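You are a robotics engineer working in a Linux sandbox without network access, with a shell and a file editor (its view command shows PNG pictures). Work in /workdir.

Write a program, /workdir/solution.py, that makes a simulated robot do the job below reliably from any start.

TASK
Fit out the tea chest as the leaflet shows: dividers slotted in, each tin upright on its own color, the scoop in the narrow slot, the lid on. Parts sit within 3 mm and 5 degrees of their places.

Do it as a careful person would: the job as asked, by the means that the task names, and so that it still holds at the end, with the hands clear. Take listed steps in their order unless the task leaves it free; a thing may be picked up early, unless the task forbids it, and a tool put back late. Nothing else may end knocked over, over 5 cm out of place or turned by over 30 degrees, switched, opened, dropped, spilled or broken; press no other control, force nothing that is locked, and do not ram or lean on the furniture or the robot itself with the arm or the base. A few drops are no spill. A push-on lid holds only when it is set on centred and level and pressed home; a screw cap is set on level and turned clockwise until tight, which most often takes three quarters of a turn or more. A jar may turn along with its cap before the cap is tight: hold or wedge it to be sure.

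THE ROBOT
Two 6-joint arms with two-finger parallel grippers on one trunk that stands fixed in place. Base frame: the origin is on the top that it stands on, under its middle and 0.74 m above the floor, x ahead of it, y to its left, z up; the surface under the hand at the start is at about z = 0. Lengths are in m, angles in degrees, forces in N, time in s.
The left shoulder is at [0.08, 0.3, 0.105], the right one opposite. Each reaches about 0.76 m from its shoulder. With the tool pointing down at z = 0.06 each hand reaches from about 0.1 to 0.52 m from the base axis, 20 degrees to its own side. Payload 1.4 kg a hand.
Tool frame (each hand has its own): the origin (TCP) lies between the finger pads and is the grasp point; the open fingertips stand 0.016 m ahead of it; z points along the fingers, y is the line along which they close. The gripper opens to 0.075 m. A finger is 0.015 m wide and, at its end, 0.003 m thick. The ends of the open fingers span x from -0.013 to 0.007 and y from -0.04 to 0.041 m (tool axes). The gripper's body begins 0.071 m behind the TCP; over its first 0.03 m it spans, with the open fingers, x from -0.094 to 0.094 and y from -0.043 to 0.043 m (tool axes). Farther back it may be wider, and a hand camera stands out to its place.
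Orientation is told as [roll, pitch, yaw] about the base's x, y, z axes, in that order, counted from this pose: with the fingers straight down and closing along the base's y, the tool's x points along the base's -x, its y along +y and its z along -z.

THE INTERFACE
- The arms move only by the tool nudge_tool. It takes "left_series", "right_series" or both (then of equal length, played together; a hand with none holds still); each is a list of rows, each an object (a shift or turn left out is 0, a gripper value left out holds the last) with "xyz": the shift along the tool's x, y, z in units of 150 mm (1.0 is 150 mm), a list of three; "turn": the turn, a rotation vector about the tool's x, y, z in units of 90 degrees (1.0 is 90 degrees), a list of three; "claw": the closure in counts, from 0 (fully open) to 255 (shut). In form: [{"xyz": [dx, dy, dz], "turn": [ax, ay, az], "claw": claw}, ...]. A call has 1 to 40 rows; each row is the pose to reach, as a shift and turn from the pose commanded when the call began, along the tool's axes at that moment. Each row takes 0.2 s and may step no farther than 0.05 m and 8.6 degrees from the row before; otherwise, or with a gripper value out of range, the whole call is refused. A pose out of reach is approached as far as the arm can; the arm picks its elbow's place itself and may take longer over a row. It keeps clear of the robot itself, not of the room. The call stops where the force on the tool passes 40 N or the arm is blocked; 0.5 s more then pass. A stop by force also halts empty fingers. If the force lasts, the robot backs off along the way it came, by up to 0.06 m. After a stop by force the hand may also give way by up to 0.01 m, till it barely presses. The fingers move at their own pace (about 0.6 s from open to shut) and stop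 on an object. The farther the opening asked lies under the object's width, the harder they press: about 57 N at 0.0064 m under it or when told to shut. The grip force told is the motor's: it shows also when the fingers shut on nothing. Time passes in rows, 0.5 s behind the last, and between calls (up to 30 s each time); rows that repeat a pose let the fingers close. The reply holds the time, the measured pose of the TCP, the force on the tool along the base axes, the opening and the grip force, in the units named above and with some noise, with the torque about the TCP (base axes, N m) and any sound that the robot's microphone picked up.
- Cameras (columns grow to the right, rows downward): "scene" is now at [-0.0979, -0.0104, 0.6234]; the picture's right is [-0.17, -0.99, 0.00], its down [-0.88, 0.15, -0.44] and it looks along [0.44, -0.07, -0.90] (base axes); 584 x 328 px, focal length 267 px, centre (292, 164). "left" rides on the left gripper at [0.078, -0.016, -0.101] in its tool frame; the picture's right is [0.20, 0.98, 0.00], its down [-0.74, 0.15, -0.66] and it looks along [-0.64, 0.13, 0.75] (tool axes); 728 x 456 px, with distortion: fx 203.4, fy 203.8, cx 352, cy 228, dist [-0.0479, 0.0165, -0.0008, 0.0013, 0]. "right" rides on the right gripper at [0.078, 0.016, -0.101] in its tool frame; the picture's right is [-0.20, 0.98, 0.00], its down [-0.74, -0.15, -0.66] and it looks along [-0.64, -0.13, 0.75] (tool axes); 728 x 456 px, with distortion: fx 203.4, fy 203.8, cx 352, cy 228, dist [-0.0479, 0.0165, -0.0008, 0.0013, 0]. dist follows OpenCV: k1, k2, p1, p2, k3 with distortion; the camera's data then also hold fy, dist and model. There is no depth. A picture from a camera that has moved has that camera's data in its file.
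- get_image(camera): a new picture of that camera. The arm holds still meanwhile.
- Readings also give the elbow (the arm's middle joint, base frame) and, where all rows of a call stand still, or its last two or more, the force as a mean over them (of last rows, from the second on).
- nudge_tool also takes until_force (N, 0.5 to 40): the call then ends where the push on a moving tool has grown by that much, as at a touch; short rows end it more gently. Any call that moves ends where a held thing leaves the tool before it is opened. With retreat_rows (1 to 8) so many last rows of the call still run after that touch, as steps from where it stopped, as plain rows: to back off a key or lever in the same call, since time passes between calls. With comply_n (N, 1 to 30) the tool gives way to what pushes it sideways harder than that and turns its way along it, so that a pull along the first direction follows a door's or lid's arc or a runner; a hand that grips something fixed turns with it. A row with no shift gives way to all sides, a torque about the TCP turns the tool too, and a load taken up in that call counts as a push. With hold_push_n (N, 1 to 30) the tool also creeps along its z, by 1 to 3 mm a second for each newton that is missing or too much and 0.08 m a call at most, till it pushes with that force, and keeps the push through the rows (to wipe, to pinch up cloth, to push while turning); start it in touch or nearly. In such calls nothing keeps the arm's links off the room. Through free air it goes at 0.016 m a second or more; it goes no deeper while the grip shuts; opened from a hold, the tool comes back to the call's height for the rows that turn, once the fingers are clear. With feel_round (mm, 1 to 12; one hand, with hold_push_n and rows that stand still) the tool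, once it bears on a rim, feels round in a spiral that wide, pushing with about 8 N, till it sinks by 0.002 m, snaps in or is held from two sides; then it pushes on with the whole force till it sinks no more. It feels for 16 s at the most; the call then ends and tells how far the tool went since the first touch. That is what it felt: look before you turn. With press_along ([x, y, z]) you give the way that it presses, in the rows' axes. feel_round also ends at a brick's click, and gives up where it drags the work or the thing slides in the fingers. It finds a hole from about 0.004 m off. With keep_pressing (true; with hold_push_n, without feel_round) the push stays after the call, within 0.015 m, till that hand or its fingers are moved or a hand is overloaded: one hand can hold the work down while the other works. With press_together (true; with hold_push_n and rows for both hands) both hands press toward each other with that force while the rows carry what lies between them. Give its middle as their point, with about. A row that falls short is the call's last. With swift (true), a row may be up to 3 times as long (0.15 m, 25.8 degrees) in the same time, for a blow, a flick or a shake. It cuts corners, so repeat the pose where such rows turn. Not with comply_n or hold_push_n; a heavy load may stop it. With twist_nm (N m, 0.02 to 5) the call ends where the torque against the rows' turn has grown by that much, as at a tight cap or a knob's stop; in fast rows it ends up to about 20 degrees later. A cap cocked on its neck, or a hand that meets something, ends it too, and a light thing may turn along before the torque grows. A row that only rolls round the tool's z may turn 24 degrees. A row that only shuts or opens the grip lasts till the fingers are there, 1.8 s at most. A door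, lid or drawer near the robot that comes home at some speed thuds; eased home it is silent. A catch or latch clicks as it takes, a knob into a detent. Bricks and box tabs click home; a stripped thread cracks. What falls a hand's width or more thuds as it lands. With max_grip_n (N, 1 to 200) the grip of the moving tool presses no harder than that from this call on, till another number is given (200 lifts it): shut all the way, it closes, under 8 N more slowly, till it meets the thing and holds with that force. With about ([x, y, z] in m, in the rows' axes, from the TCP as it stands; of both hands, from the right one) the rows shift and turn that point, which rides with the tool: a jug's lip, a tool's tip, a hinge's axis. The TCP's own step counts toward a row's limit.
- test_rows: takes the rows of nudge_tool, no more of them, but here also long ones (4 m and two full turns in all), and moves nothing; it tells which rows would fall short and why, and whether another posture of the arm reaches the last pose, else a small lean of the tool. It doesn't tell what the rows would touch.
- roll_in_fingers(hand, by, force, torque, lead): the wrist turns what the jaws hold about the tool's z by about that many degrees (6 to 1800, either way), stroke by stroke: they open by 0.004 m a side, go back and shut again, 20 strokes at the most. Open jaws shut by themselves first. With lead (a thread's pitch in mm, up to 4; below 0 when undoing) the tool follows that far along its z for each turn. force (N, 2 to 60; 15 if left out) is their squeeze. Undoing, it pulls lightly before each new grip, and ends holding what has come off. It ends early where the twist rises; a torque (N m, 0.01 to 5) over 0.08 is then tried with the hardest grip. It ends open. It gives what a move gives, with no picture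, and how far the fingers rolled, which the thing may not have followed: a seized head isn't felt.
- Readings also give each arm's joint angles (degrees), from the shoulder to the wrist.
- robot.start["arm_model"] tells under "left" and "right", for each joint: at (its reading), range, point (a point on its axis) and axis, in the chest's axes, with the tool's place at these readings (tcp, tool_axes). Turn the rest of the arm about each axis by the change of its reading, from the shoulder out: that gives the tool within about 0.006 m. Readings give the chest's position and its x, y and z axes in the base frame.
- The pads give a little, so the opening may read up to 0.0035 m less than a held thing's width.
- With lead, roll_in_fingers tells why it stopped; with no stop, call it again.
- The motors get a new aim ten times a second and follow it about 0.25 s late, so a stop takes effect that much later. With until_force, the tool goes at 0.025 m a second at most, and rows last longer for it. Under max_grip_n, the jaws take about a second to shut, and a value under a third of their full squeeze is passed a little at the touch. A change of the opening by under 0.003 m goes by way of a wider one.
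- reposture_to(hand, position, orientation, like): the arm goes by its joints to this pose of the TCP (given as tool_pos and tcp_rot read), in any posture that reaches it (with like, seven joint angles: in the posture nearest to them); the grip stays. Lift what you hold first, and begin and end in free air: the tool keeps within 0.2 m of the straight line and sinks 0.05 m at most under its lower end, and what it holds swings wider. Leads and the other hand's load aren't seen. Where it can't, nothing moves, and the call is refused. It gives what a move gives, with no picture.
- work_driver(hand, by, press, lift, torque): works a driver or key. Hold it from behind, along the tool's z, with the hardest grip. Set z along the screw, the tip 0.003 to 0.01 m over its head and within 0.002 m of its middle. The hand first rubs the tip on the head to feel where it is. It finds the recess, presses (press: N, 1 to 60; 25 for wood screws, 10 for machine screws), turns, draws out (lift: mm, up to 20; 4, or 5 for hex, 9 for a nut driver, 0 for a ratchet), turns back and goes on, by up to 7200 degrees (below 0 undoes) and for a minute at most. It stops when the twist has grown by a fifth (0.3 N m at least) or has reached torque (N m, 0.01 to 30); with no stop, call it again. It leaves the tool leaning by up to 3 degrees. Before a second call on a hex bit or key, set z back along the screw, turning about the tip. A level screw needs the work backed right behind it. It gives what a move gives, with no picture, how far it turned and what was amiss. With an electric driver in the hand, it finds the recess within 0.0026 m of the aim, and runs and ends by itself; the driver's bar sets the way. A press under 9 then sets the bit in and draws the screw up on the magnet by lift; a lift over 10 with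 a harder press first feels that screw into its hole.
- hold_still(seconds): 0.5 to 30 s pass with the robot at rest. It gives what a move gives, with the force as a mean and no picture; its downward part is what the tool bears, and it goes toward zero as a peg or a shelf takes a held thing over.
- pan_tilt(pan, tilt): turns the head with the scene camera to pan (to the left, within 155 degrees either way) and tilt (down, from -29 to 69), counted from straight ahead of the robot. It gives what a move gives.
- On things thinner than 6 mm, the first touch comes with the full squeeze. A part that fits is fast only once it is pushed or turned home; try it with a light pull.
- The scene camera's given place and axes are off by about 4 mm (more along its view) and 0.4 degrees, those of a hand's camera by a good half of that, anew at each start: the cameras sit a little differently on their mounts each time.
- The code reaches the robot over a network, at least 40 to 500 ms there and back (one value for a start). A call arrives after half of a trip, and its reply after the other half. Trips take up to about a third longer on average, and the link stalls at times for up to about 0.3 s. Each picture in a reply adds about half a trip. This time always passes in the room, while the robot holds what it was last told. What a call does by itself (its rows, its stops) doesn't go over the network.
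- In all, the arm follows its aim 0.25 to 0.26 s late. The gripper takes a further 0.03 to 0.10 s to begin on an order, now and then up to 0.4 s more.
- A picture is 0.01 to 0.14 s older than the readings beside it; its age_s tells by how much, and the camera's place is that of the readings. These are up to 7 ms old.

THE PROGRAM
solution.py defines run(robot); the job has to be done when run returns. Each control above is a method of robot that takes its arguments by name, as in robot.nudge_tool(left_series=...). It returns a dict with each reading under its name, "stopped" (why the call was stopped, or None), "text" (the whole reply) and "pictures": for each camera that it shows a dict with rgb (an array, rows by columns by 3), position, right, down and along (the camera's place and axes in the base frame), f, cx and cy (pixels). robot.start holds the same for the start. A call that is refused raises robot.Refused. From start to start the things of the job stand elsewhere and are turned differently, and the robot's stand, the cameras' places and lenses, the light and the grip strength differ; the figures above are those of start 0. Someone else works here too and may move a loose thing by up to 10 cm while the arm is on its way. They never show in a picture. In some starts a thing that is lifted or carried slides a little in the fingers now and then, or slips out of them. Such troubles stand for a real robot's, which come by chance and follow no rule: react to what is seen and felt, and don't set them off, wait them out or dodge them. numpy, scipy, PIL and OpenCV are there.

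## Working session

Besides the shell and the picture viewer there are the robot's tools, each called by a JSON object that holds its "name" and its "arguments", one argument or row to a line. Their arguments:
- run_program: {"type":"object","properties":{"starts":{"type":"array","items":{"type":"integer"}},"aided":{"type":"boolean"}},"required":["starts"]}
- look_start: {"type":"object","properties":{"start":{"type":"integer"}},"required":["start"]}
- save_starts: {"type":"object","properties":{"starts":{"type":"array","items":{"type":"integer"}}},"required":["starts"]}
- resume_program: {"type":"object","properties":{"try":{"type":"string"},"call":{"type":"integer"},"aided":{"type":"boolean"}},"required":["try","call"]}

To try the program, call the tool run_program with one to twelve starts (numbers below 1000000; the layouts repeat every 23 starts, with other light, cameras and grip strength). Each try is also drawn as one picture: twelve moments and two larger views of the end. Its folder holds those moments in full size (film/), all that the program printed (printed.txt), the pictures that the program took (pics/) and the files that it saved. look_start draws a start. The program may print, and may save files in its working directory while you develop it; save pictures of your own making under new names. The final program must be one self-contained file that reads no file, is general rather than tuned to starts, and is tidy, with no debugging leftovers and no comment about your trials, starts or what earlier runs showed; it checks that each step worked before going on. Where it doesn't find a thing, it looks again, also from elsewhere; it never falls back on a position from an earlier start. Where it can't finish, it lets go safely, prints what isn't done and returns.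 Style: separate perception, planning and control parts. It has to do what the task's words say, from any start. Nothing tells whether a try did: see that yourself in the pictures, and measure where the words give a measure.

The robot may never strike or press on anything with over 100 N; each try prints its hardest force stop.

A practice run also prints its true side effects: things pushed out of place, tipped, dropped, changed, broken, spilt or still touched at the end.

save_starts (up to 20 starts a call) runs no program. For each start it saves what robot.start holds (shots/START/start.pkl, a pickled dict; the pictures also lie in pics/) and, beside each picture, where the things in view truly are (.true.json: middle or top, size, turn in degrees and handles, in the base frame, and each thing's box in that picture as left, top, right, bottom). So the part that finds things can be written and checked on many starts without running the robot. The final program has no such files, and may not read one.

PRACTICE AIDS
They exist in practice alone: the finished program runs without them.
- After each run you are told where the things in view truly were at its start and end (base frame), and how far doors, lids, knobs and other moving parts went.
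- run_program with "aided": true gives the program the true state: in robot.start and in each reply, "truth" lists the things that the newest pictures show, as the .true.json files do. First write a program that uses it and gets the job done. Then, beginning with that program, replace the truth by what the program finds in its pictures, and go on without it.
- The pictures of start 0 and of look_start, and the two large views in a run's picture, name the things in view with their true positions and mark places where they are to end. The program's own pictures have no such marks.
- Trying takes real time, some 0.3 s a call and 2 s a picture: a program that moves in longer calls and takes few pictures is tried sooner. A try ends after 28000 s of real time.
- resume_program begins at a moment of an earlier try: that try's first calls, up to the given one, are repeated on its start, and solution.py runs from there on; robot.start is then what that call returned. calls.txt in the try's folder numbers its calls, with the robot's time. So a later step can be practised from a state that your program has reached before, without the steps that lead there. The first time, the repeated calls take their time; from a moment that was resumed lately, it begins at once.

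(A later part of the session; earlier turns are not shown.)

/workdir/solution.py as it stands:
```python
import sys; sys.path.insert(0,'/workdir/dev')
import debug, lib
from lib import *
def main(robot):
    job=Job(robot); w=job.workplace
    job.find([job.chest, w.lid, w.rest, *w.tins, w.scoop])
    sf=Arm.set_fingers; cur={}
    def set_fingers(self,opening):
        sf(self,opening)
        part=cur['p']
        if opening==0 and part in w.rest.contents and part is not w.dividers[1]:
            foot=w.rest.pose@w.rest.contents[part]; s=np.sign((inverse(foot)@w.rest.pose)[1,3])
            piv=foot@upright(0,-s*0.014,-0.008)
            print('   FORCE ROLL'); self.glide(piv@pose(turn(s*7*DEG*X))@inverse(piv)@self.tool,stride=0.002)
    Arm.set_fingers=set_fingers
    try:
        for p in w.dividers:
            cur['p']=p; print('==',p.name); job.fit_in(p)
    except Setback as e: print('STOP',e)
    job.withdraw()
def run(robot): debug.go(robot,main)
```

{"name": "run_program", "arguments": {
  "starts": [406,401,402,410],
  "aided": false
}}

```text
start 406: the program ran to its end; ended at 605 s after 219 calls; force stops 0; side effects: tc chest on the floor; picture: runs/059_start406/film.png
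truly, at the start (base frame, m): tea chest middle [0.245, -0.281, 0.023], turned -9.0 degrees; long divider middle [0.223, -0.568, 0.027], turned -116.0 degrees; short divider middle [0.191, -0.552, 0.027], turned -116.0 degrees; short divider middle [0.158, -0.536, 0.027], turned -116.0 degrees; red tea tin middle [0.568, 0.038, 0.03], turned 155.0 degrees; green tea tin middle [0.469, 0.09, 0.03], turned -117.0 degrees; blue tea tin middle [0.372, -0.127, 0.03], turned 138.0 degrees; yellow tea tin middle [0.447, -0.204, 0.03], turned -172.0 degrees; purple tea tin middle [0.088, -0.077, 0.03], turned 127.0 degrees; black tea tin middle [0.235, -0.059, 0.03], turned 83.0 degrees; tea scoop middle [0.37, -0.003, 0.009], turned 170.0 degrees; tea chest lid middle [0.413, -0.56, 0.032], turned -88.0 degrees; large tier middle [0.42, 0.22, 0.017], turned -90.0 degrees; medium tier middle [0.44, 0.385, 0.017], turned -90.0 degrees; crown middle [0.275, 0.315, 0.011], turned -90.0 degrees; small tier middle [0.255, 0.21, 0.017], turned -90.0 degrees
truly, at the end (base frame, m): long divider middle [0.218, -0.401, 0.003], turned -31.0 degrees; short divider middle [0.195, -0.552, 0.027], turned -116.0 degrees; short divider middle [0.163, -0.536, 0.027], turned -116.0 degrees; red tea tin middle [0.568, 0.038, 0.03], turned 155.0 degrees; green tea tin middle [0.469, 0.09, 0.03], turned -117.0 degrees; blue tea tin middle [0.372, -0.127, 0.03], turned 138.0 degrees; yellow tea tin middle [0.447, -0.204, 0.03], turned -172.0 degrees; purple tea tin middle [0.088, -0.077, 0.03], turned 127.0 degrees; black tea tin middle [0.235, -0.059, 0.03], turned 83.0 degrees; tea scoop middle [0.37, -0.003, 0.009], turned 170.0 degrees; tea chest lid middle [0.413, -0.56, 0.032],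 turned -88.0 degrees

start 401: the program ran to its end; ended at 1734 s after 598 calls; force stops 0; side effects: none; picture: runs/059_start401/film.png
truly, at the start (base frame, m): tea chest middle [0.29, 0.098, 0.023], turned 167.0 degrees; long divider middle [0.257, -0.138, 0.027], turned -106.0 degrees; short divider middle [0.222, -0.128, 0.027], turned -106.0 degrees; short divider middle [0.188, -0.118, 0.027], turned -106.0 degrees; red tea tin middle [0.085, 0.139, 0.03], turned 46.0 degrees; green tea tin middle [0.518, 0.468, 0.03], turned -101.0 degrees; blue tea tin middle [0.475, 0.103, 0.03], turned 89.0 degrees; yellow tea tin middle [0.182, 0.488, 0.03], turned -172.0 degrees; purple tea tin middle [0.455, 0.208, 0.03], turned 166.0 degrees; black tea tin middle [0.323, 0.389, 0.03], turned 133.0 degrees; tea scoop middle [0.219, 0.352, 0.009], turned 81.0 degrees; tea chest lid middle [0.407, -0.134, 0.032], turned -94.0 degrees; candelabra arm middle [0.349, -0.516, 0.051], turned 0.0 degrees; divider rest middle [0.222, -0.128, 0.01], turned -106.0 degrees; leaflet middle [0.619, 0.12, 0.133], turned -90.0 degrees; candelabra arm middle [0.349, -0.563, 0.051], turned 0.0 degrees
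truly, at the end (base frame, m): tea chest middle [0.135, 0.109, 0.023], turned -124.0 degrees; long divider middle [0.154, 0.096, 0.027], turned 56.0 degrees; short divider middle [0.169, 0.12, 0.027], turned -34.0 degrees; short divider middle [0.379, 0.157, 0.003], turned -32.0 degrees; red tea tin middle [0.007, 0.143, 0.03], turned 31.0 degrees; green tea tin middle [0.518, 0.468, 0.03], turned -101.0 degrees; blue tea tin middle [0.475, 0.103, 0.03], turned 89.0 degrees; yellow tea tin middle [0.182, 0.488, 0.03], turned -172.0 degrees; purple tea tin middle [0.455, 0.208, 0.03], turned 166.0 degrees; black tea tin middle [0.323, 0.389, 0.03], turned 133.0 degrees; tea scoop middle [0.219, 0.352, 0.009], turned 81.0 degrees; tea chest lid middle [0.41, -0.199, 0.032], turned -95.0 degrees

start 402: the program ran to its end; ended at 1456 s after 539 calls; force stops 0; side effects: none; picture: runs/059_start402/film.png
truly, at the start (base frame, m): tea chest middle [0.384, -0.01, 0.023], turned 89.0 degrees; long divider middle [0.255, -0.186, 0.027], turned -83.0 degrees; short divider middle [0.219, -0.191, 0.027], turned -83.0 degrees; short divider middle [0.183, -0.195, 0.027], turned -83.0 degrees; red tea tin middle [0.522, 0.348, 0.03], turned -175.0 degrees; green tea tin middle [0.152, 0.201, 0.03], turned -144.0 degrees; blue tea tin middle [0.213, 0.05, 0.03], turned 110.0 degrees; yellow tea tin middle [0.43, 0.354, 0.03], turned 46.0 degrees; purple tea tin middle [0.399, 0.272, 0.03], turned 74.0 degrees; black tea tin middle [0.397, 0.198, 0.03], turned -101.0 degrees; tea scoop middle [0.279, 0.19, 0.009], turned -118.0 degrees; tea chest lid middle [0.478, -0.354, 0.032], turned -172.0 degrees; divider rest middle [0.219, -0.191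, 0.01], turned -83.0 degrees; large tier middle [0.42, 0.52, 0.017], turned -90.0 degrees; small tier middle [0.255, 0.51, 0.017], turned -90.0 degrees; candelabra arm middle [0.349, -0.616, 0.051], turned 0.0 degrees
truly, at the end (base frame, m): tea chest middle [0.384, -0.011, 0.023], turned 89.0 degrees; long divider middle [0.274, -0.397, 0.003], turned 149.0 degrees; short divider middle [0.222, -0.19, 0.027], turned -83.0 degrees; short divider middle [0.186, -0.194, 0.027], turned -83.0 degrees; red tea tin middle [0.522, 0.348, 0.03], turned -175.0 degrees; green tea tin middle [0.152, 0.201, 0.03], turned -144.0 degrees; blue tea tin middle [0.213, 0.05, 0.03], turned 110.0 degrees; yellow tea tin middle [0.43, 0.354, 0.03], turned 46.0 degrees; purple tea tin middle [0.399, 0.272, 0.03], turned 74.0 degrees; black tea tin middle [0.397, 0.198, 0.03], turned -101.0 degrees; tea scoop middle [0.279, 0.19, 0.009], turned -118.0 degrees; tea chest lid middle [0.478, -0.354, 0.032], turned -172.0 degrees

start 410: the program ran to its end; ended at 2110 s after 761 calls; force stops 0; side effects: none; picture: runs/059_start410/film.png
truly, at the start (base frame, m): tea chest middle [0.269, -0.192, 0.023], turned -174.0 degrees; long divider middle [0.199, -0.416, 0.027], turned -56.0 degrees; short divider middle [0.169, -0.436, 0.027], turned -56.0 degrees; short divider middle [0.139, -0.457, 0.027], turned -56.0 degrees; red tea tin middle [0.397, 0.042, 0.03], turned -27.0 degrees; green tea tin middle [0.308, -0.018, 0.03], turned -63.0 degrees; blue tea tin middle [0.318, 0.177, 0.03], turned -10.0 degrees; yellow tea tin middle [0.611, 0.105, 0.03], turned 162.0 degrees; purple tea tin middle [0.15, -0.022, 0.03], turned 178.0 degrees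; black tea tin middle [0.405, 0.207, 0.03], turned -175.0 degrees; tea scoop middle [0.455, -0.23, 0.009], turned -76.0 degrees; tea chest lid middle [0.405, -0.469, 0.032], turned -90.0 degrees; large tier middle [0.42, 0.32, 0.017], turned -90.0 degrees; small tier middle [0.255, 0.31, 0.017], turned -90.0 degrees; crown middle [0.275, 0.415, 0.011], turned -90.0 degrees; medium tier middle [0.44, 0.485, 0.017], turned -90.0 degrees
truly, at the end (base frame, m): tea chest middle [0.29, -0.196, 0.023], turned 179.0 degrees; long divider middle [0.29, -0.218, 0.027], turned -1.0 degrees; short divider middle [0.318, -0.218, 0.027], turned 89.0 degrees; short divider middle [0.168, -0.101, 0.003], turned 70.0 degrees; red tea tin middle [0.397, 0.042, 0.03], turned -27.0 degrees; green tea tin middle [0.308, -0.018, 0.03], turned -63.0 degrees; blue tea tin middle [0.318, 0.177, 0.03], turned -10.0 degrees; yellow tea tin middle [0.611, 0.105, 0.03], turned 162.0 degrees; purple tea tin middle [0.15, -0.022, 0.03], turned 178.0 degrees; black tea tin middle [0.405, 0.207, 0.03], turned -175.0 degrees; tea scoop middle [0.455, -0.23, 0.009], turned -76.0 degrees; tea chest lid middle [0.387, -0.559, 0.032], turned -89.0 degrees
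```

```bash
cd /workdir; cp dev/baseline_052.py solution.py; for s in 406 402; do echo "#### $s"; grep -v "^ *[0-9]* *nudge\|path merit" runs/059_start$s/trace.txt | cut -c1-170 | head -64; done
```

```text
#### 406
  find 006 {'che': np.float64(1.65), 'lid': np.float64(1.75), 'div': np.float64(1.56), 'blu': np.float64(1.35), 'gre': np.float64(1.46), 'red': np.float64(1.55), 'bla': n
== long divider
  plan long divider -1  0.09
    [012] divider rest r0 sup 0.39 n 273 d [ 4.2 -4.4 -4. ] [-4.7  1.   0.3]
    [012] divider rest r0.04 sup 0.83 n 521 d [ 4.  -3.7  1.9] [ 0.  -0.4  1.3]
    [012] long divider within sup 0.75 n 208 [ 0.04 -0.08  0.01] [-0.1  0.  -0. ]
    [014] divider rest r0 sup 0.79 n 499 d [ 0.3 -0.2  0.3] [-0.1  0.  -0. ]
    [014] long divider within sup 0.75 n 209 [-0.01  0.   -0.02] [ 0.  0. -0.]
   FORCE ROLL
    [018] divider rest r0 sup 0.60 n 297 d [0.1 2.9 1.4] [-0.6 -0.3  0.9]
    [018] divider rest r0.01 sup 0.60 n 295 d [0.1 3.  1.4] [-0.6 -0.3  0.9]
    [018] long divider within sup 0.46 n 45 [ 0.39 -0.84 -0.01] [ 1.6  0.  -0.6]
  width 0.0041 held vs plan [-1.  -4.2  0.1] [-7.9 -0.6  0.1] [-62.  23.  97.  66.   4.  52.]
   REST AT 28 0.92 0.0
   REST AT 25 0.0 1.0
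  plan long divider -1  0.45
  seat [ 15.  -1. 125.  59.   7.  23.]
    [025] held 0.54 n 57 | 0.59 n 59 [ 0.  -0.   0.2] [ 0.  -0.6 -0. ] | 0.62 n 64 [ 5.7 -0.   1.4] [ 0.   0.9 -0. ]
    [025] chest r0 sup 0.41 n 521 d [-1.4 -3.2 -3.5] [0.5 1.2 0.1]
    [025] chest r0.04 sup 0.80 n 801 d [-8.4 -3.2 -3.3] [0.5 1.3 0.1]
    [027] held 0.57 n 53 | 0.64 n 57 [-0.1  0.  -0.1] [-0.   0.2  0. ] | 0.62 n 54 [-0.2  0.  -0.5] [-0.  -0.4  0. ]
    [027] chest r0 sup 0.86 n 812 d [-0.4 -0.4 -0.4] [0.2 0.4 0. ]
   END REV 13 pitch 0.6
    [029] held 0.51 n 53 | 0.52 n 54 [-0.8  0.1 -0.1] [0.  0.5 0.1] | 0.58 n 54 [-1.4  0.  -0. ] [-0. -0.  0.]
    [029] chest r0 sup 0.85 n 774 d [-1.9 -0.2 -0.4] [-0.   0.5 -0.1]
   line [-5.22 -0.06  8.81] [0.46 5.51 0.11] top 17.1 chest [ 242.5 -281.7] -8.9
    [031] held 0.58 n 57 | 0.65 n 63 [-0.  -0.   0.3] [-0.  -0.5 -0. ] | 0.76 n 69 [ 0.3 -0.   1.8] [ 0.   1.2 -0. ]
    [031] chest r0 sup 0.85 n 779 d [ 3.8  0.6 -0.6] [ 0.1 -0.1  0.4]
   ends [-0.7 -0.6 -6.2] [ 0.4  1.8 13.8] roll 0.3 chest [ 243.7 -281.9]
    [033] held 0.55 n 56 | 0.64 n 60 [ 0.8 -0.   0. ] [ 0.   0.1 -0. ] | 0.71 n 60 [-3.9 -0.   0.7] [ 0.   0.9 -0. ]
    [033] chest r0 sup 0.90 n 790 d [ 0.9  0.2 -0.4] [ 0.1 -0.2 -0.1]
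   ends [-0.1 -0.7 -7.4] [-0.   0.1 -4.7] roll -0.3 chest [ 242.1 -281.8]
  !! 34 stopped in row 6 (right hand): the force on the tool changed by as much as was asked; the commanded pose now lies on the row's line, as far along as the tool got
   touch: stopped in row 6 (right hand): the force on the tool changed by as much as was asked; the commanded pose now lies on the row's line, as far along as the tool go
    [035] held 0.54 n 59 | 0.58 n 60 [ 0.2  0.  -0.1] [-0.   0.6  0. ] | 0.71 n 63 [-4.2  0.  -0.7] [-0.   0.3  0. ]
    [035] chest r0 sup 0.91 n 780 d [-2.  -0.1 -0.3] [-0.   0.4  0.1]
   sink 12 [-0.56 -1.03 13.16] [ 0.19  0.27 -0.14] top 13.6 chest [ 241.2 -281.5] -8.4
    [037] held 0.59 n 60 | 0.62 n 65 [ 0.2  0.  -0. ] [-0.   0.7  0. ] | 0.67 n 61 [-4.8  0.   1.7] [-0.   2.1  0. ]
    [037] chest r0 sup 0.24 n 220 d [-0.9 -0.8 -1. ] [-0.3  0.5  0.1]
    [037] chest r0.04 sup 0.32 n 288 d [ 15.5 -15.2  -6.8] [-0.4  1.4 -0. ]
    [037] chest r0.13 sup 0.32 n 288 d [ 15.5 -15.2  -6.8] [-0.4  1.4 -0. ]
  SETBACK the chest isn't where it was
  find 043 {'che': 0.84}
  !! 48 heard: thud, thud
  find 049 {'che': 0.84}
  find 051 {'che': 0.84}
  find 053 {'che': 0.84}
  find 055 {'che': 0.84}
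  find 057 {'che': 0.84}
  find 059 {'che': 0.84}
  find 061 {'che': 0.84}
  find 063 {'che': 0.84}
  SETBACK the chest can't be found
  find 067 {'che': 0.84}
  find 073 {'che': 0.84}
  find 075 {'che': 0.84}
  find 077 {'che': 0.84}
  find 079 {'che': 0.84}
  find 081 {'che': 0.84}
  find 083 {'che': 0.84}
  find 085 {'che': 0.84}
  find 087 {'che': 0.84}
  SETBACK the chest can't be found
  find 091 {'che': 0.84}
#### 402
  find 006 {'che': np.float64(1.51), 'lid': np.float64(1.7), 'div': np.float64(1.54), 'blu': np.float64(1.35), 'gre': np.float64(1.37), 'red': np.float64(1.58), 'bla': np
== long divider
  plan long divider -1  1.31
    [013] divider rest r0 sup 0.21 n 139 d [-2.1 -2.9 -4.7] [-4.2 -2.8 -0.1]
    [013] divider rest r0.04 sup 0.79 n 517 d [ -3.6 -11.    1.1] [-0.3  0.7 -1.5]
    [013] long divider within sup 0.78 n 165 [-0.   -0.23  0.02] [-0.5 -0.   0. ]
    [015] divider rest r0 sup 0.75 n 510 d [-0.1  0.1  0.7] [ 0.4 -0.  -0. ]
    [015] long divider within sup 0.81 n 216 [0.04 0.04 0.03] [ 0. -0. -0.]
   FORCE ROLL
    [019] divider rest r0 sup 0.70 n 395 d [-0.   2.1 -0.5] [-0.6  0.1 -0.6]
    [019] long divider within sup 0.42 n 47 [ 0.04 -0.16  0.02] [-0.  -0.   0.1]
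  width 0.004 held vs plan [2.2 2.8 4.1] [ 6.3 -0.4 -1.5] [ 30.  -1. 124.  59. -13. -65.]
   REST AT 76 0.0 1.0
  plan long divider -1  3.03
  seat [ 41.  40.  68.  68. -13. -45.]
    [023] held 0.46 n 49 | 0.69 n 75 [-0.1 -0.1  0.1] [ 0.  -1.7 -0.1] | 0.72 n 76 [-0.9 -0.1  0.6] [ 0.  -1.6 -0.1]
     MOVED 1
    [023] chest r0 sup 0.21 n 244 d [ 3.9 -0.1  1.5] [-0.5 -1.8 -0.7]
    [023] chest r0.04 sup 0.86 n 844 d [5.9 9.3 1. ] [-0.2 -0.3 -0.1]
    [025] held 0.64 n 69 | 0.66 n 70 [-0.1 -0.   0.2] [-0.   0.2 -0. ] | 0.67 n 72 [-0.8 -0.   2. ] [ 0.  1. -0.]
    [025] chest r0 sup 0.85 n 811 d [ 0.1  0.6 -0.3] [ 0.1 -0.  -0. ]
   END cam 14 pitch -9.8
    [027] held 0.75 n 80 | 0.76 n 82 [-0.1 -0.   0.1] [ 0.  -0.7 -0.1] | 0.72 n 81 [ 0.1 -0.1  1.1] [ 0.   0.  -0.1]
    [027] chest r0 sup 0.85 n 787 d [ 0.9 -0.5  1.4] [-0.2 -0.2  0. ]
   line [-4.39 -0.98  6.77] [-0.41  5.57  0.07] top 15.1 chest [385.3  -7.1] 88.2
    [029] held 0.71 n 79 | 0.70 n 79 [-0.1 -0.   0.2] [ 0.  -0.6 -0.1] | 0.72 n 81 [ 0.2 -0.1  1.6] [ 0.   0.4 -0.1]
    [029] chest r0 sup 0.87 n 806 d [-0.1 -0.3  1. ] [-0.1 -0.1  0. ]
   line [-5.62 -0.8   7.37] [ 0.1   5.86 -0.06] top 16.1 chest [385.7  -7. ] 88.4
    [031] held 0.53 n 54 | 0.50 n 52 [-0.1 -0.   0. ] [ 0.   0.2 -0. ] | 0.50 n 48 [-0.1 -0.   2.7] [ 0.   1.5 -0. ]
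    [031] chest r0 sup 0.83 n 731 d [-0.5 -0.3  0.4] [ 0.1 -0.1  0.2]
   ends [10.1 -3.  -6.3] [10.6 -1.3  7.8] roll -0.4 chest [386.5  -7.3]
    [033] held 0.61 n 66 | 0.65 n 69 [ 0.2 -0.   0.2] [-0.   0.1 -0. ] | 0.68 n 72 [-1.  -0.   2.3] [ 0.   1.4 -0. ]
    [033] chest r0 sup 0.84 n 798 d [-0.2  0.3 -0.2] [ 0.1  0.1 -0. ]
   END cam 14 pitch -9.8
    [035] held 0.74 n 80 | 0.74 n 81 [-0.1 -0.   0.2] [ 0.  -0.6 -0. ] | 0.70 n 80 [ 0.2 -0.1  1.6] [ 0.   0.4 -0.1]
    [035] chest r0 sup 0.88 n 803 d [ 0.5 -0.2  0.7] [-0.1 -0.1  0.1]
   line [-5.14 -0.76  7.56] [-0.28  5.53 -0.03] top 15.9 chest [386.2  -6.8] 88.8
    [037] held 0.72 n 77 | 0.70 n 77 [-0.  -0.   0.3] [-0.  -0.4 -0.1] | 0.71 n 77 [ 0.5 -0.1  2.2] [ 0.   1.1 -0.1]
    [037] chest r0 sup 0.86 n 765 d [-2.  -0.7 -0.3] [ 0.2  0.  -0.2]
   ends [ 8.5 -0.8 -4.7] [ 9.1  0.6 10. ] roll 0.2 chest [387.4  -8.4]
    [039] held 0.67 n 71 | 0.65 n 70 [ 0.2 -0.   0.2] [-0.   0.1 -0. ] | 0.64 n 76 [ 5.  -0.1  0.9] [ 0.   1.4 -0. ]
    [039] chest r0 sup 0.82 n 807 d [ 1.1  0.9 -0.5] [0.  0.1 0.2]
   END cam 14 pitch -9.8
    [041] held 0.74 n 80 | 0.70 n 80 [-0.  -0.1  0.1] [ 0.  -0.8 -0.1] | 0.68 n 82 [ 0.6 -0.1  1.3] [ 0.   0.2 -0.1]
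    [041] chest r0 sup 0.87 n 792 d [ 0.6 -0.3  0.8] [-0.2 -0.2 -0. ]
   line [-6.1  -1.16  5.92] [-0.42  5.62  0.05] top 14.4 chest [386.7  -7.2] 89.1
    [043] held 0.49 n 51 | 0.58 n 59 [-0.1 -0.   0.2] [ 0.  -0.1 -0. ] | 0.51 n 54 [ 0.5 -0.   3.3] [ 0.   2.4 -0. ]
    [043] chest r0 sup 0.83 n 733 d [-0.1 -0.1  0.2] [ 0.1 -0.1 -0. ]
   ends [11.1 -2.5 -6.4] [11.7 -2.1  7.3] roll -0.4 chest [387.1  -7.3]
    [045] held 0.69 n 73 | 0.68 n 72 [-0.   0.   0.2] [-0.   0.4 -0. ] | 0.68 n 75 [ 0.5 -0.   2.3] [ 0.   1.7 -0. ]
    [045] chest r0 sup 0.84 n 808 d [-0.1  0.4 -0.7] [0.1 0.2 0. ]
   END cam 14 pitch -9.8
    [047] held 0.76 n 81 | 0.70 n 80 [ 0. -0.  0.] [ 0.  -0.7 -0.1] | 0.70 n 80 [-0.  -0.1  0.9] [ 0.   0.  -0.1]
    [047] chest r0 sup 0.85 n 789 d [ 0.6 -0.4  0.9] [-0.2 -0.1 -0.1]
   line [-5.05 -0.93  5.91] [-0.5   5.74  0.09] top 14.5 chest [386.9  -6.8] 89.1
    [049] held 0.74 n 78 | 0.75 n 80 [ 0.1 -0.   0.1] [-0.  -0.7 -0.1] | 0.70 n 78 [ 0.1 -0.1  1.5] [ 0.   0.4 -0.1]
    [049] chest r0 sup 0.85 n 748 d [-1.8 -0.8 -0.2] [ 0.1  0.1 -0.1]
   ends [ 6.8 -2.6 -4.4] [ 7.6 -0.4 12. ] roll 0.1 chest [387.9  -8.2]
    [051] held 0.68 n 72 | 0.65 n 70 [-0.  -0.   0.2] [-0.   0.2 -0. ] | 0.67 n 72 [-2.  -0.   2.5] [ 0.   1.4 -0. ]
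    [051] chest r0 sup 0.82 n 809 d [ 1.1  1.1 -0.7] [0.  0.1 0.1]
   END cam 14 pitch -9.8
    [053] held 0.76 n 81 | 0.72 n 80 [-0.  -0.   0.2] [-0.  -0.4 -0.1] | 0.70 n 80 [ 0.4 -0.1  1.9] [ 0.   0.8 -0.1]
    [053] chest r0 sup 0.86 n 798 d [ 0.7 -0.2  0.8] [-0.2 -0.1  0. ]
   line [-5.42 -0.05  6.57] [-0.5   5.72  0.04] top 15.2 chest [387.1  -6.9] 89.4
```

```bash
cd /workdir; for s in 406 401 402 410; do echo "#### $s"; grep "==\|FORCE\|REST AT\|held vs\|SETBACK\|PLACED\|STOP\|real time" runs/059_start$s/trace.txt | cut -c1-130 | head -32; done
```

```text
#### 406
== long divider
   FORCE ROLL
  width 0.0041 held vs plan [-1.  -4.2  0.1] [-7.9 -0.6  0.1] [-62.  23.  97.  66.   4.  52.]
   REST AT 28 0.92 0.0
   REST AT 25 0.0 1.0
  SETBACK the chest isn't where it was
  SETBACK the chest can't be found
  SETBACK the chest can't be found
  SETBACK the chest can't be found
  SETBACK the left arm was stopped: out of reach
  SETBACK the chest can't be found
  SETBACK the chest can't be found
  SETBACK the chest can't be found
  SETBACK the chest can't be found
STOP the chest can't be found
real time 552
#### 401
== long divider
   FORCE ROLL
  width 0.0039 held vs plan [0. 0. 0.] [0. 0. 0.] [ 43.  17. 108.  64.  -2. -32.]
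   REST AT 41 0.0 1.0
  SETBACK the long divider doesn't go in
  width 0.0039 held vs plan [ 1.1 -3.7 -2.7] [-0.1 -0.2 -0.1] [-30.  13. 115.  58.   1.  -0.]
  PLACED [ 0.86 -0.58 -0.  ] [-0.28 -0.   -0.21]
== first short divider
  width 0.0039 held vs plan [-0.6  0.3  0.5] [ 0.1  1.1 -0.3] [-70.  48.  55.  67.   8.  38.]
   REST AT 121 0.07 0.96
  PLACED [-0.65  0.48  0.07] [ 0.46 -0.01  0.09]
== second short divider
   FORCE ROLL
  width 0.0039 held vs plan [-3.2  4.  -0.7] [ 7.6 -0.3 -1.6] [-76.  37.  75.  55.   0.  32.]
   REST AT 133 0.54 0.0
   REST AT 107 0.01 0.97
  SETBACK the chest isn't where it was
  SETBACK the chest isn't where it was
  SETBACK the chest isn't where it was
  SETBACK the chest isn't where it was
  SETBACK the right arm was stopped: out of reach
  SETBACK the chest isn't where it was
  SETBACK the chest isn't where it was
  SETBACK the chest isn't where it was
STOP the chest isn't where it was
real time 1764
#### 402
== long divider
   FORCE ROLL
  width 0.004 held vs plan [2.2 2.8 4.1] [ 6.3 -0.4 -1.5] [ 30.  -1. 124.  59. -13. -65.]
   REST AT 76 0.0 1.0
  SETBACK the long divider doesn't go in
  SETBACK the long divider isn't where it was
  SETBACK the long divider is out of reach
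  SETBACK the long divider isn't where it was
  SETBACK the long divider isn't where it was
  SETBACK the long divider isn't where it was
  SETBACK the long divider is out of reach
  SETBACK the long divider isn't where it was
  SETBACK the long divider isn't where it was
  SETBACK the long divider is out of reach
  SETBACK the long divider isn't where it was
STOP the long divider isn't where it was
real time 933
#### 410
== long divider
   FORCE ROLL
  width 0.004 held vs plan [0. 0. 0.] [0. 0. 0.] [-37.  -4. 127.  65.   5.  17.]
   REST AT 41 0.8 0.0
   REST AT 24 0.0 1.0
  SETBACK the long divider doesn't go in
  width 0.0039 held vs plan [-0.3 -2.6  1.9] [0.1 0.9 0.8] [ 75.  26.  91.  58.  -3. -45.]
  PLACED [0.15 0.11 0.01] [0.31 0.   0.22]
== first short divider
  width 0.0039 held vs plan [-0.6 -2.   0.3] [ 0.  -0.4  0. ] [-52.  -8. 130.  59.   0.  -4.]
   REST AT 65 0.0 0.99
  PLACED [-0.7  -0.55  0.03] [-0.42 -0.   -0.27]
== second short divider
   FORCE ROLL
  width 0.0039 held vs plan [2.1 1.8 0.2] [7.4 0.3 0.1] [-68.  -3. 127.  58.  -7. -12.]
   REST AT 98 0.63 0.16
   REST AT 86 0.0 1.0
  SETBACK the second short divider doesn't go in
  SETBACK the second short divider isn't where it was
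  SETBACK the second short divider is out of reach
  SETBACK the second short divider is out of reach
  SETBACK the second short divider isn't where it was
  SETBACK the second short divider isn't where it was
  SETBACK the second short divider isn't where it was
  SETBACK the second short divider isn't where it was
  SETBACK the second short divider is out of reach
  SETBACK the second short divider isn't where it was
  SETBACK the second short divider isn't where it was
STOP the second short divider isn't where it was
real time 1536
```

```bash
cd /workdir; for s in 401 410; do echo "#### $s"; grep -v "path merit\|chest r0 sup 0.[789]" runs/059_start$s/trace.txt | cut -c1-150 | sed -n 3,52p; done
```

```text
#### 401
  plan long divider -1  0.48
    [013] divider rest r0 sup 0.49 n 417 d [-7.3 -2.  -3.7] [0.  2.4 2.1]
    [013] divider rest r0.04 sup 0.76 n 491 d [-14.2  -2.3  -3.4] [0.  2.5 2.1]
    [013] divider rest r0.13 sup 0.76 n 491 d [-14.2  -2.3  -3.4] [0.  2.5 2.1]
    [013] long divider within sup 0.71 n 186 [ 0.52 -0.04  0.03] [-0. -0.  0.]
    [015] divider rest r0 sup 0.80 n 521 d [-1.2 -0.1 -0.6] [ 0.1 -0.2 -0.1]
    [015] long divider within sup 0.65 n 203 [ 0.45 -0.06  0.04] [-0. -0. -0.]
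   FORCE ROLL
    [019] divider rest r0 sup 0.36 n 185 d [ 1.1  1.2 -0. ] [ 0.6  0.3 -0.7]
    [019] divider rest r0.01 sup 0.70 n 333 d [ 1.1  5.  -1.3] [-0.8  0.1 -0.7]
    [019] long divider within sup 0.23 n 27 [ 0.96 -0.58  0.04] [-1.6 -0.  -0. ]
  width 0.0039 held vs plan [0. 0. 0.] [0. 0. 0.] [ 43.  17. 108.  64.  -2. -32.]
   REST AT 41 0.0 1.0
  plan long divider -1  0.31
  seat [  68.   35.   82.   62.    6. -100.]
    [023] held 0.10 n 9 | 0.31 n 35 [-0.1  0.   0.1] [ 0.  -6.1  0. ] | 0.50 n 58 [-2.5 -0.   7.9] [-0. -0. -0.]
     MOVED 1
     MOVED 1.6
    [023] chest r0 sup 0.33 n 326 d [ 0.5 -1.9 -0.4] [-1.3  1.  -0.4]
    [023] chest r0.04 sup 0.77 n 765 d [  0.5 -11.3  -1.9] [-0.1  0.4 -0.5]
    [025] held 0.41 n 48 | 0.44 n 50 [-0.2  0.  -0. ] [-0.   0.2  0. ] | 0.42 n 49 [-0.2  0.  -0.1] [-0.   0.2  0. ]
   END REV 15 pitch 6.0
    [027] held 0.54 n 64 | 0.54 n 64 [0.1 0.  0. ] [-0.   0.1  0. ] | 0.54 n 64 [ 0.2  0.  -0. ] [-0.   0.1  0. ]
   line [5.99 0.44 8.72] [ 0.01 -5.89 -0.03] top 17.5 chest [287.1 106.3] 167.9
    [029] held 0.43 n 52 | 0.50 n 57 [-0.1 -0.  -0. ] [-0.  -0.3 -0. ] | 0.50 n 58 [ 5.3 -0.   0.7] [-0.  -0.3 -0. ]
   ends [ 7.8 -0.3 -7.3] [ 8.6 -1.6  9.6] roll -0.1 chest [288.5 107.1]
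    [031] held 0.52 n 62 | 0.54 n 63 [ 0.1 -0.   0. ] [ 0.  -0.2 -0. ] | 0.54 n 63 [ 0.1 -0.   0. ] [ 0.  -0.2 -0. ]
   END REV 15 pitch 6.0
    [033] held 0.38 n 45 | 0.38 n 45 [ 0.1 -0.   0. ] [ 0.  -0.1 -0. ] | 0.39 n 46 [ 0.  -0.   0.2] [ 0.   0.1 -0. ]
   line [ 6.71 -0.9   7.23] [-0.22 -5.87 -0.28] top 16.0 chest [287.9 107.1] 168.5
    [035] held 0.51 n 57 | 0.52 n 59 [ 0.1  0.  -0. ] [-0.  -0.3  0. ] | 0.54 n 59 [ 0.2  0.  -0.2] [ 0.  -0.4  0. ]
   ends [ 7.8 -0.8 -6.9] [ 8.7 -2.4 11. ] roll 0.3 chest [288.5 106.9]
    [037] held 0.50 n 61 | 0.54 n 63 [-0.2 -0.  -0. ] [-0.  -0.2 -0. ] | 0.55 n 63 [-0.5 -0.   0. ] [-0.  -0.2 -0. ]
   END cam 9 pitch 6.0
    [039] held 0.52 n 64 | 0.54 n 65 [0.1 0.  0.1] [ 0.  -0.1 -0. ] | 0.56 n 67 [0.2 0.  0.4] [-0.   0.2  0. ]
   line [-5.17 -1.19  6.78] [-0.56  6.17 -0.1 ] top 16.0 chest [287.7 105.8] 168.2
    [041] held 0.41 n 46 | 0.42 n 47 [ 0.2 -0.   0.1] [-0.  -0.1 -0. ] | 0.41 n 47 [0.4 0.  0. ] [-0. -0.  0.]
   ends [ 8.1  0.  -3.8] [ 8.8  0.3 12. ] roll 0.0 chest [288.3 104.1]
    [043] held 0.46 n 56 | 0.49 n 58 [-0.1 -0.   0. ] [-0.  0. -0.] | 0.50 n 59 [-0.1 -0.   0. ] [-0.   0.2 -0. ]
   END REV 15 pitch 6.0
    [045] held 0.51 n 60 | 0.52 n 60 [-0. -0.  0.] [-0.  -0.1 -0. ] | 0.52 n 60 [ 0.  -0.   0.2] [-0.  0. -0.]
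   line [ 5.37 -0.27  6.9 ] [-0.07 -5.79  0.13] top 15.6 chest [288.3 104.3] 167.9
    [047] held 0.55 n 62 | 0.55 n 63 [0.1 0.  0. ] [ 0.  -0.4  0. ] | 0.55 n 63 [ 0.2  0.  -0.1] [ 0.  -0.5  0. ]
   ends [ 7.7 -1.2 -6.8] [ 8.6 -2.3 10.6] roll 0.4 chest [288.6 104.4]
    [049] held 0.51 n 59 | 0.53 n 60 [ 0.  -0.   0.1] [-0.  -0.3 -0. ] | 0.51 n 59 [-0.1 -0.   0.5] [-0.   0.1 -0. ]
   END REV 15 pitch 6.0
    [051] held 0.42 n 50 | 0.46 n 54 [-0. -0.  0.] [ 0.  -0.2 -0. ] | 0.45 n 53 [-0.1 -0.   0.5] [-0.   0.2 -0. ]
   line [ 6.18 -0.4   6.65] [-0.38 -5.57 -0.03] top 15.0 chest [288.4 104.3] 168.0
    [053] held 0.52 n 60 | 0.53 n 61 [-0.1 -0.  -0. ] [-0.  -0.7  0. ] | 0.54 n 62 [-1.4 -0.  -0.4] [-0. -1. -0.]
   ends [ 7.9 -0.5 -8. ] [ 8.8 -2.3  9.5] roll -0.1 chest [288.9 104.2]
#### 410
  find 014 {'pur': np.float64(0.94)}
  find 016 {'pur': np.float64(0.94)}
  find 018 {}
== long divider
  plan long divider -1  1.4
    [022] divider rest r0 sup 0.14 n 101 d [ 1.8 -0.5  3.3] [-1.4 -0.5 -0.6]
    [022] divider rest r0.04 sup 0.71 n 435 d [ 4.9 -9.8 12.7] [-1.4 -0.1  2.1]
    [022] long divider within sup 0.68 n 180 [ 0.02 -0.03  0.01] [-0.  0. -0.]
    [024] divider rest r0 sup 0.70 n 423 d [-0.1 -0.1  0.9] [-0.  -0.2 -0.1]
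    [024] long divider within sup 0.71 n 201 [-0.    0.11  0.01] [ 0.2 -0.  -0. ]
   FORCE ROLL
    [028] divider rest r0 sup 0.50 n 256 d [-0.5 -0.7  1.3] [-0.6  0.7  0.2]
    [028] divider rest r0.01 sup 0.45 n 237 d [-0.3 -0.3  1.6] [   0.4   -1.1 -178.9]
    [028] long divider within sup 0.34 n 36 [ 0.32 -1.29  0.01] [ 1.2 -0.  -0. ]
  width 0.004 held vs plan [0. 0. 0.] [0. 0. 0.] [-37.  -4. 127.  65.   5.  17.]
   REST AT 41 0.8 0.0
   REST AT 24 0.0 1.0
  plan long divider -1  1.12
  seat [ 22.   7. 116.  63.  -2.  17.]
    [035] held 0.04 n 4 | 0.40 n 38 [-0.1 -0.  -0.2] [ 0. 11.  0.] | 0.72 n 66 [ -1.5  -0.  -11.1] [-0.   0.8 -0. ]
     MOVED 1
     MOVED 1.6
    [035] chest r0 sup 0.27 n 290 d [2.8 1.4 3. ] [-1.2  1.2  3. ]
    [035] chest r0.04 sup 0.79 n 778 d [ 2.9 11.4  4.4] [-1.3  0.2  3.3]
    [037] held 0.64 n 58 | 0.63 n 56 [-0. -0. -0.] [-0. -0. -0.] | 0.70 n 62 [-0.5 -0.  -1.8] [-0. -2. -0.]
   END REV 12 pitch 5.2
    [039] held 0.64 n 57 | 0.62 n 55 [-0. -0. -0.] [-0.  0. -0.] | 0.66 n 58 [-0.4 -0.  -1.5] [-0.  -1.7 -0. ]
   line [-6.35 -0.57  6.59] [ 0.1   5.96 -0.12] top 15.5 chest [ 259.8 -195.7] -175.4
    [041] held 0.61 n 54 | 0.65 n 59 [-0.1 -0.  -0. ] [-0. -1. -0.] | 0.79 n 67 [-0.6 -0.  -2.9] [ 0.  -3.1 -0. ]
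   ends [ 1.1  1.9 -7.6] [ 2.1  1.  11.3] roll 0.3 chest [ 259.2 -195.6]
    [043] held 0.55 n 53 | 0.73 n 62 [ 0.2 -0.1 -0. ] [-0.  -0.9 -0.1] | 0.75 n 64 [-0.3 -0.  -2.5] [ 0.  -2.3 -0. ]
   ends [ 1.9  1.7 -3.3] [ 1.9  2.3 -1.1] roll 0.1 chest [ 258.4 -196.7]
    [045] held 0.64 n 57 | 0.62 n 57 [-0. -0. -0.] [-0.   0.1 -0. ] | 0.70 n 60 [ 1.  -0.  -0.2] [-0.  -0.4 -0. ]
   ends [ 1.9  1.6 -6.2] [ 1.9  2.4 -6.7] roll 0.4 chest [ 258.6 -197.8]
    [047] held 0.69 n 62 | 0.69 n 62 [-0. -0. -0.] [ 0.   0.1 -0. ] | 0.70 n 63 [-0.2 -0.  -0.5] [-0.  -0.6 -0. ]
   sink 12 [ 1.61  2.   -0.63] [ 0.62 -0.39  0.01] top -0.0 chest [ 258.6 -197.6] -175.9
  !! 48 stopped in row 5 (right hand): the force on the tool changed by as much as was asked; the commanded pose now lies on the row's line, as far al
   touch: stopped in row 5 (right hand): the force on the tool changed by as much as was asked; the commanded pose now lies on the row's line, as far 
    [049] held 0.67 n 61 | 0.67 n 61 [ 0.1 -0.  -0.1] [ 0.   0.3 -0. ] | 0.68 n 62 [-0.  -0.  -0.6] [ 0.  -0.3 -0. ]
   sink 2 [1.74 2.02 8.59] [ 0.67 -0.41  0.08] top 9.2 chest [ 259.  -196.6] -175.7
    [051] held 0.64 n 58 | 0.68 n 62 [ 0.2 -0.  -0.2] [ 0.   0.3 -0. ] | 0.77 n 68 [-0.3 -0.  -2. ] [ 0.  -1.5 -0. ]
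   END REV 11 pitch 5.2
    [054] held 0.66 n 60 | 0.62 n 60 [ 0.1 -0.  -0.1] [-0.  -0.2 -0. ] | 0.72 n 66 [-0.3 -0.  -2.3] [ 0.  -1.9 -0. ]
   line [-8.44 -0.78  7.05] [0.24 6.16 0.  ] top 16.3 chest [ 261.3 -196.3] -175.5
    [056] held 0.65 n 59 | 0.61 n 59 [ 0.1 -0.  -0.1] [-0.  -0.2 -0. ] | 0.74 n 68 [-0.3 -0.  -2.2] [ 0.  -1.8 -0. ]
   line [-6.48 -0.54  8.4 ] [ 0.05  6.13 -0.14] top 17.6 chest [ 261.1 -196. ] -175.5
    [058] held 0.68 n 60 | 0.64 n 58 [ 0.2 -0.  -0.1] [-0.  -0.1 -0. ] | 0.75 n 65 [-0.3 -0.  -2.5] [ 0.  -1.9 -0. ]
   ends [ 1.3  2.7 -7.7] [ 2.3 -1.5 10.3] roll -0.4 chest [ 263.4 -197.3]
    [060] held 0.62 n 55 | 0.64 n 57 [ 0.2 -0.  -0.1] [ 0.   0.4 -0. ] | 0.73 n 65 [-0.2 -0.  -1.7] [ 0.  -1.2 -0. ]
   END cam 21 pitch 5.2
```

```bash
cd /workdir/dev; cat > t114.py <<'EOF'
import glob,re,numpy as np
n=0
for f in sorted(glob.glob('/workdir/runs/0[45][0-8]_start*/trace.txt')):
    L=open(f).read().split('\n'); cur=''
    for i,l in enumerate(L):
        if l.startswith('=='): cur=l
        m=re.match(r'\s+width \S+ held vs plan \[(.*?)\] \[(.*?)\]',l)
        if m and 'divider' in cur:
            r=np.array([float(x) for x in (m.group(1)+' '+m.group(2)).split()]); n+=1
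            if not r.any() or abs(r[1])>1.2 or abs(r[3])>1.2 or abs(r[5])>1.2:
                j=next((k for k in range(i,len(L)) if 'PLACED' in L[k] or 'SETBACK' in L[k]),i)
                print(f.split('/')[-2],cur[3:9],r,'inrest' if 'within' in L[i-1] else 'other',L[i-1].split('sup')[-1][:12],'| feels',sum('ends' in x for x in L[i:j]),L[j].strip()[:50])
print(n)
EOF
python3 t114.py
```

```text
042_start136 first  [ 2.1 -2.9 -1.4 -0.   0.1  1.1] other       free v | feels 0 SETBACK no
042_start156 long d [ 2.  -1.3 -1.1 -0.1  0.   0.2] other       free v | feels 0 PLACED [-0.03  0.01  0.07] [ 0.26 -0.01  0.08]
043_start165 second [-6.5 -0.9  1.5 -4.4 -2.6  1.7] inrest  0.53 n 26 [ | feels 14 PLACED [-0.14  0.14  0.04] [-0.02  0.   -0.04]
043_start177 first  [0. 0. 0. 0. 0. 0.] other  0.41 n 150  | feels 8 PLACED [-0.32 -0.2   0.02] [-0.2   0.    0.15]
043_start177 second [ -8.9 176.    6.5 -32.6   0.5 -78.9] inrest  0.36 n 68 [ | feels 0 SETBACK the second short divider isn't where it wa
047_start203 first  [-0.8 -0.3 -0.5  1.6  0.2  0.2] inrest  0.87 n 66 [ | feels 2 PLACED [-0.47  0.29  0.04] [ 0.74 -0.   -0.12]
047_start205 second [ 1.3 -2.   6.4 -2.  -0.3  0.3] inrest  0.58 n 46 [ | feels 9 SETBACK the second short divider doesn't go in
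050_start223 first  [ 0.6  1.5  2.3  0.5  1.1 -1.1] inrest  0.56 n 28 [ | feels 2 PLACED [-0.2   0.08  0.01] [-0.03  0.    0.05]
051_start242 first  [-0.4  0.8  1.3 -1.5 -0.2  0. ] inrest  0.88 n 52 [ | feels 2 PLACED [-0.55 -0.41  0.02] [-0.4   0.   -0.04]
057_start345 second [ 0.  -1.1  2.2 -1.4 -0.4  0.8] inrest  0.79 n 45 [ | feels 2 PLACED [-0.31 -0.05  0.03] [ 0.1   0.   -0.03]
271
```

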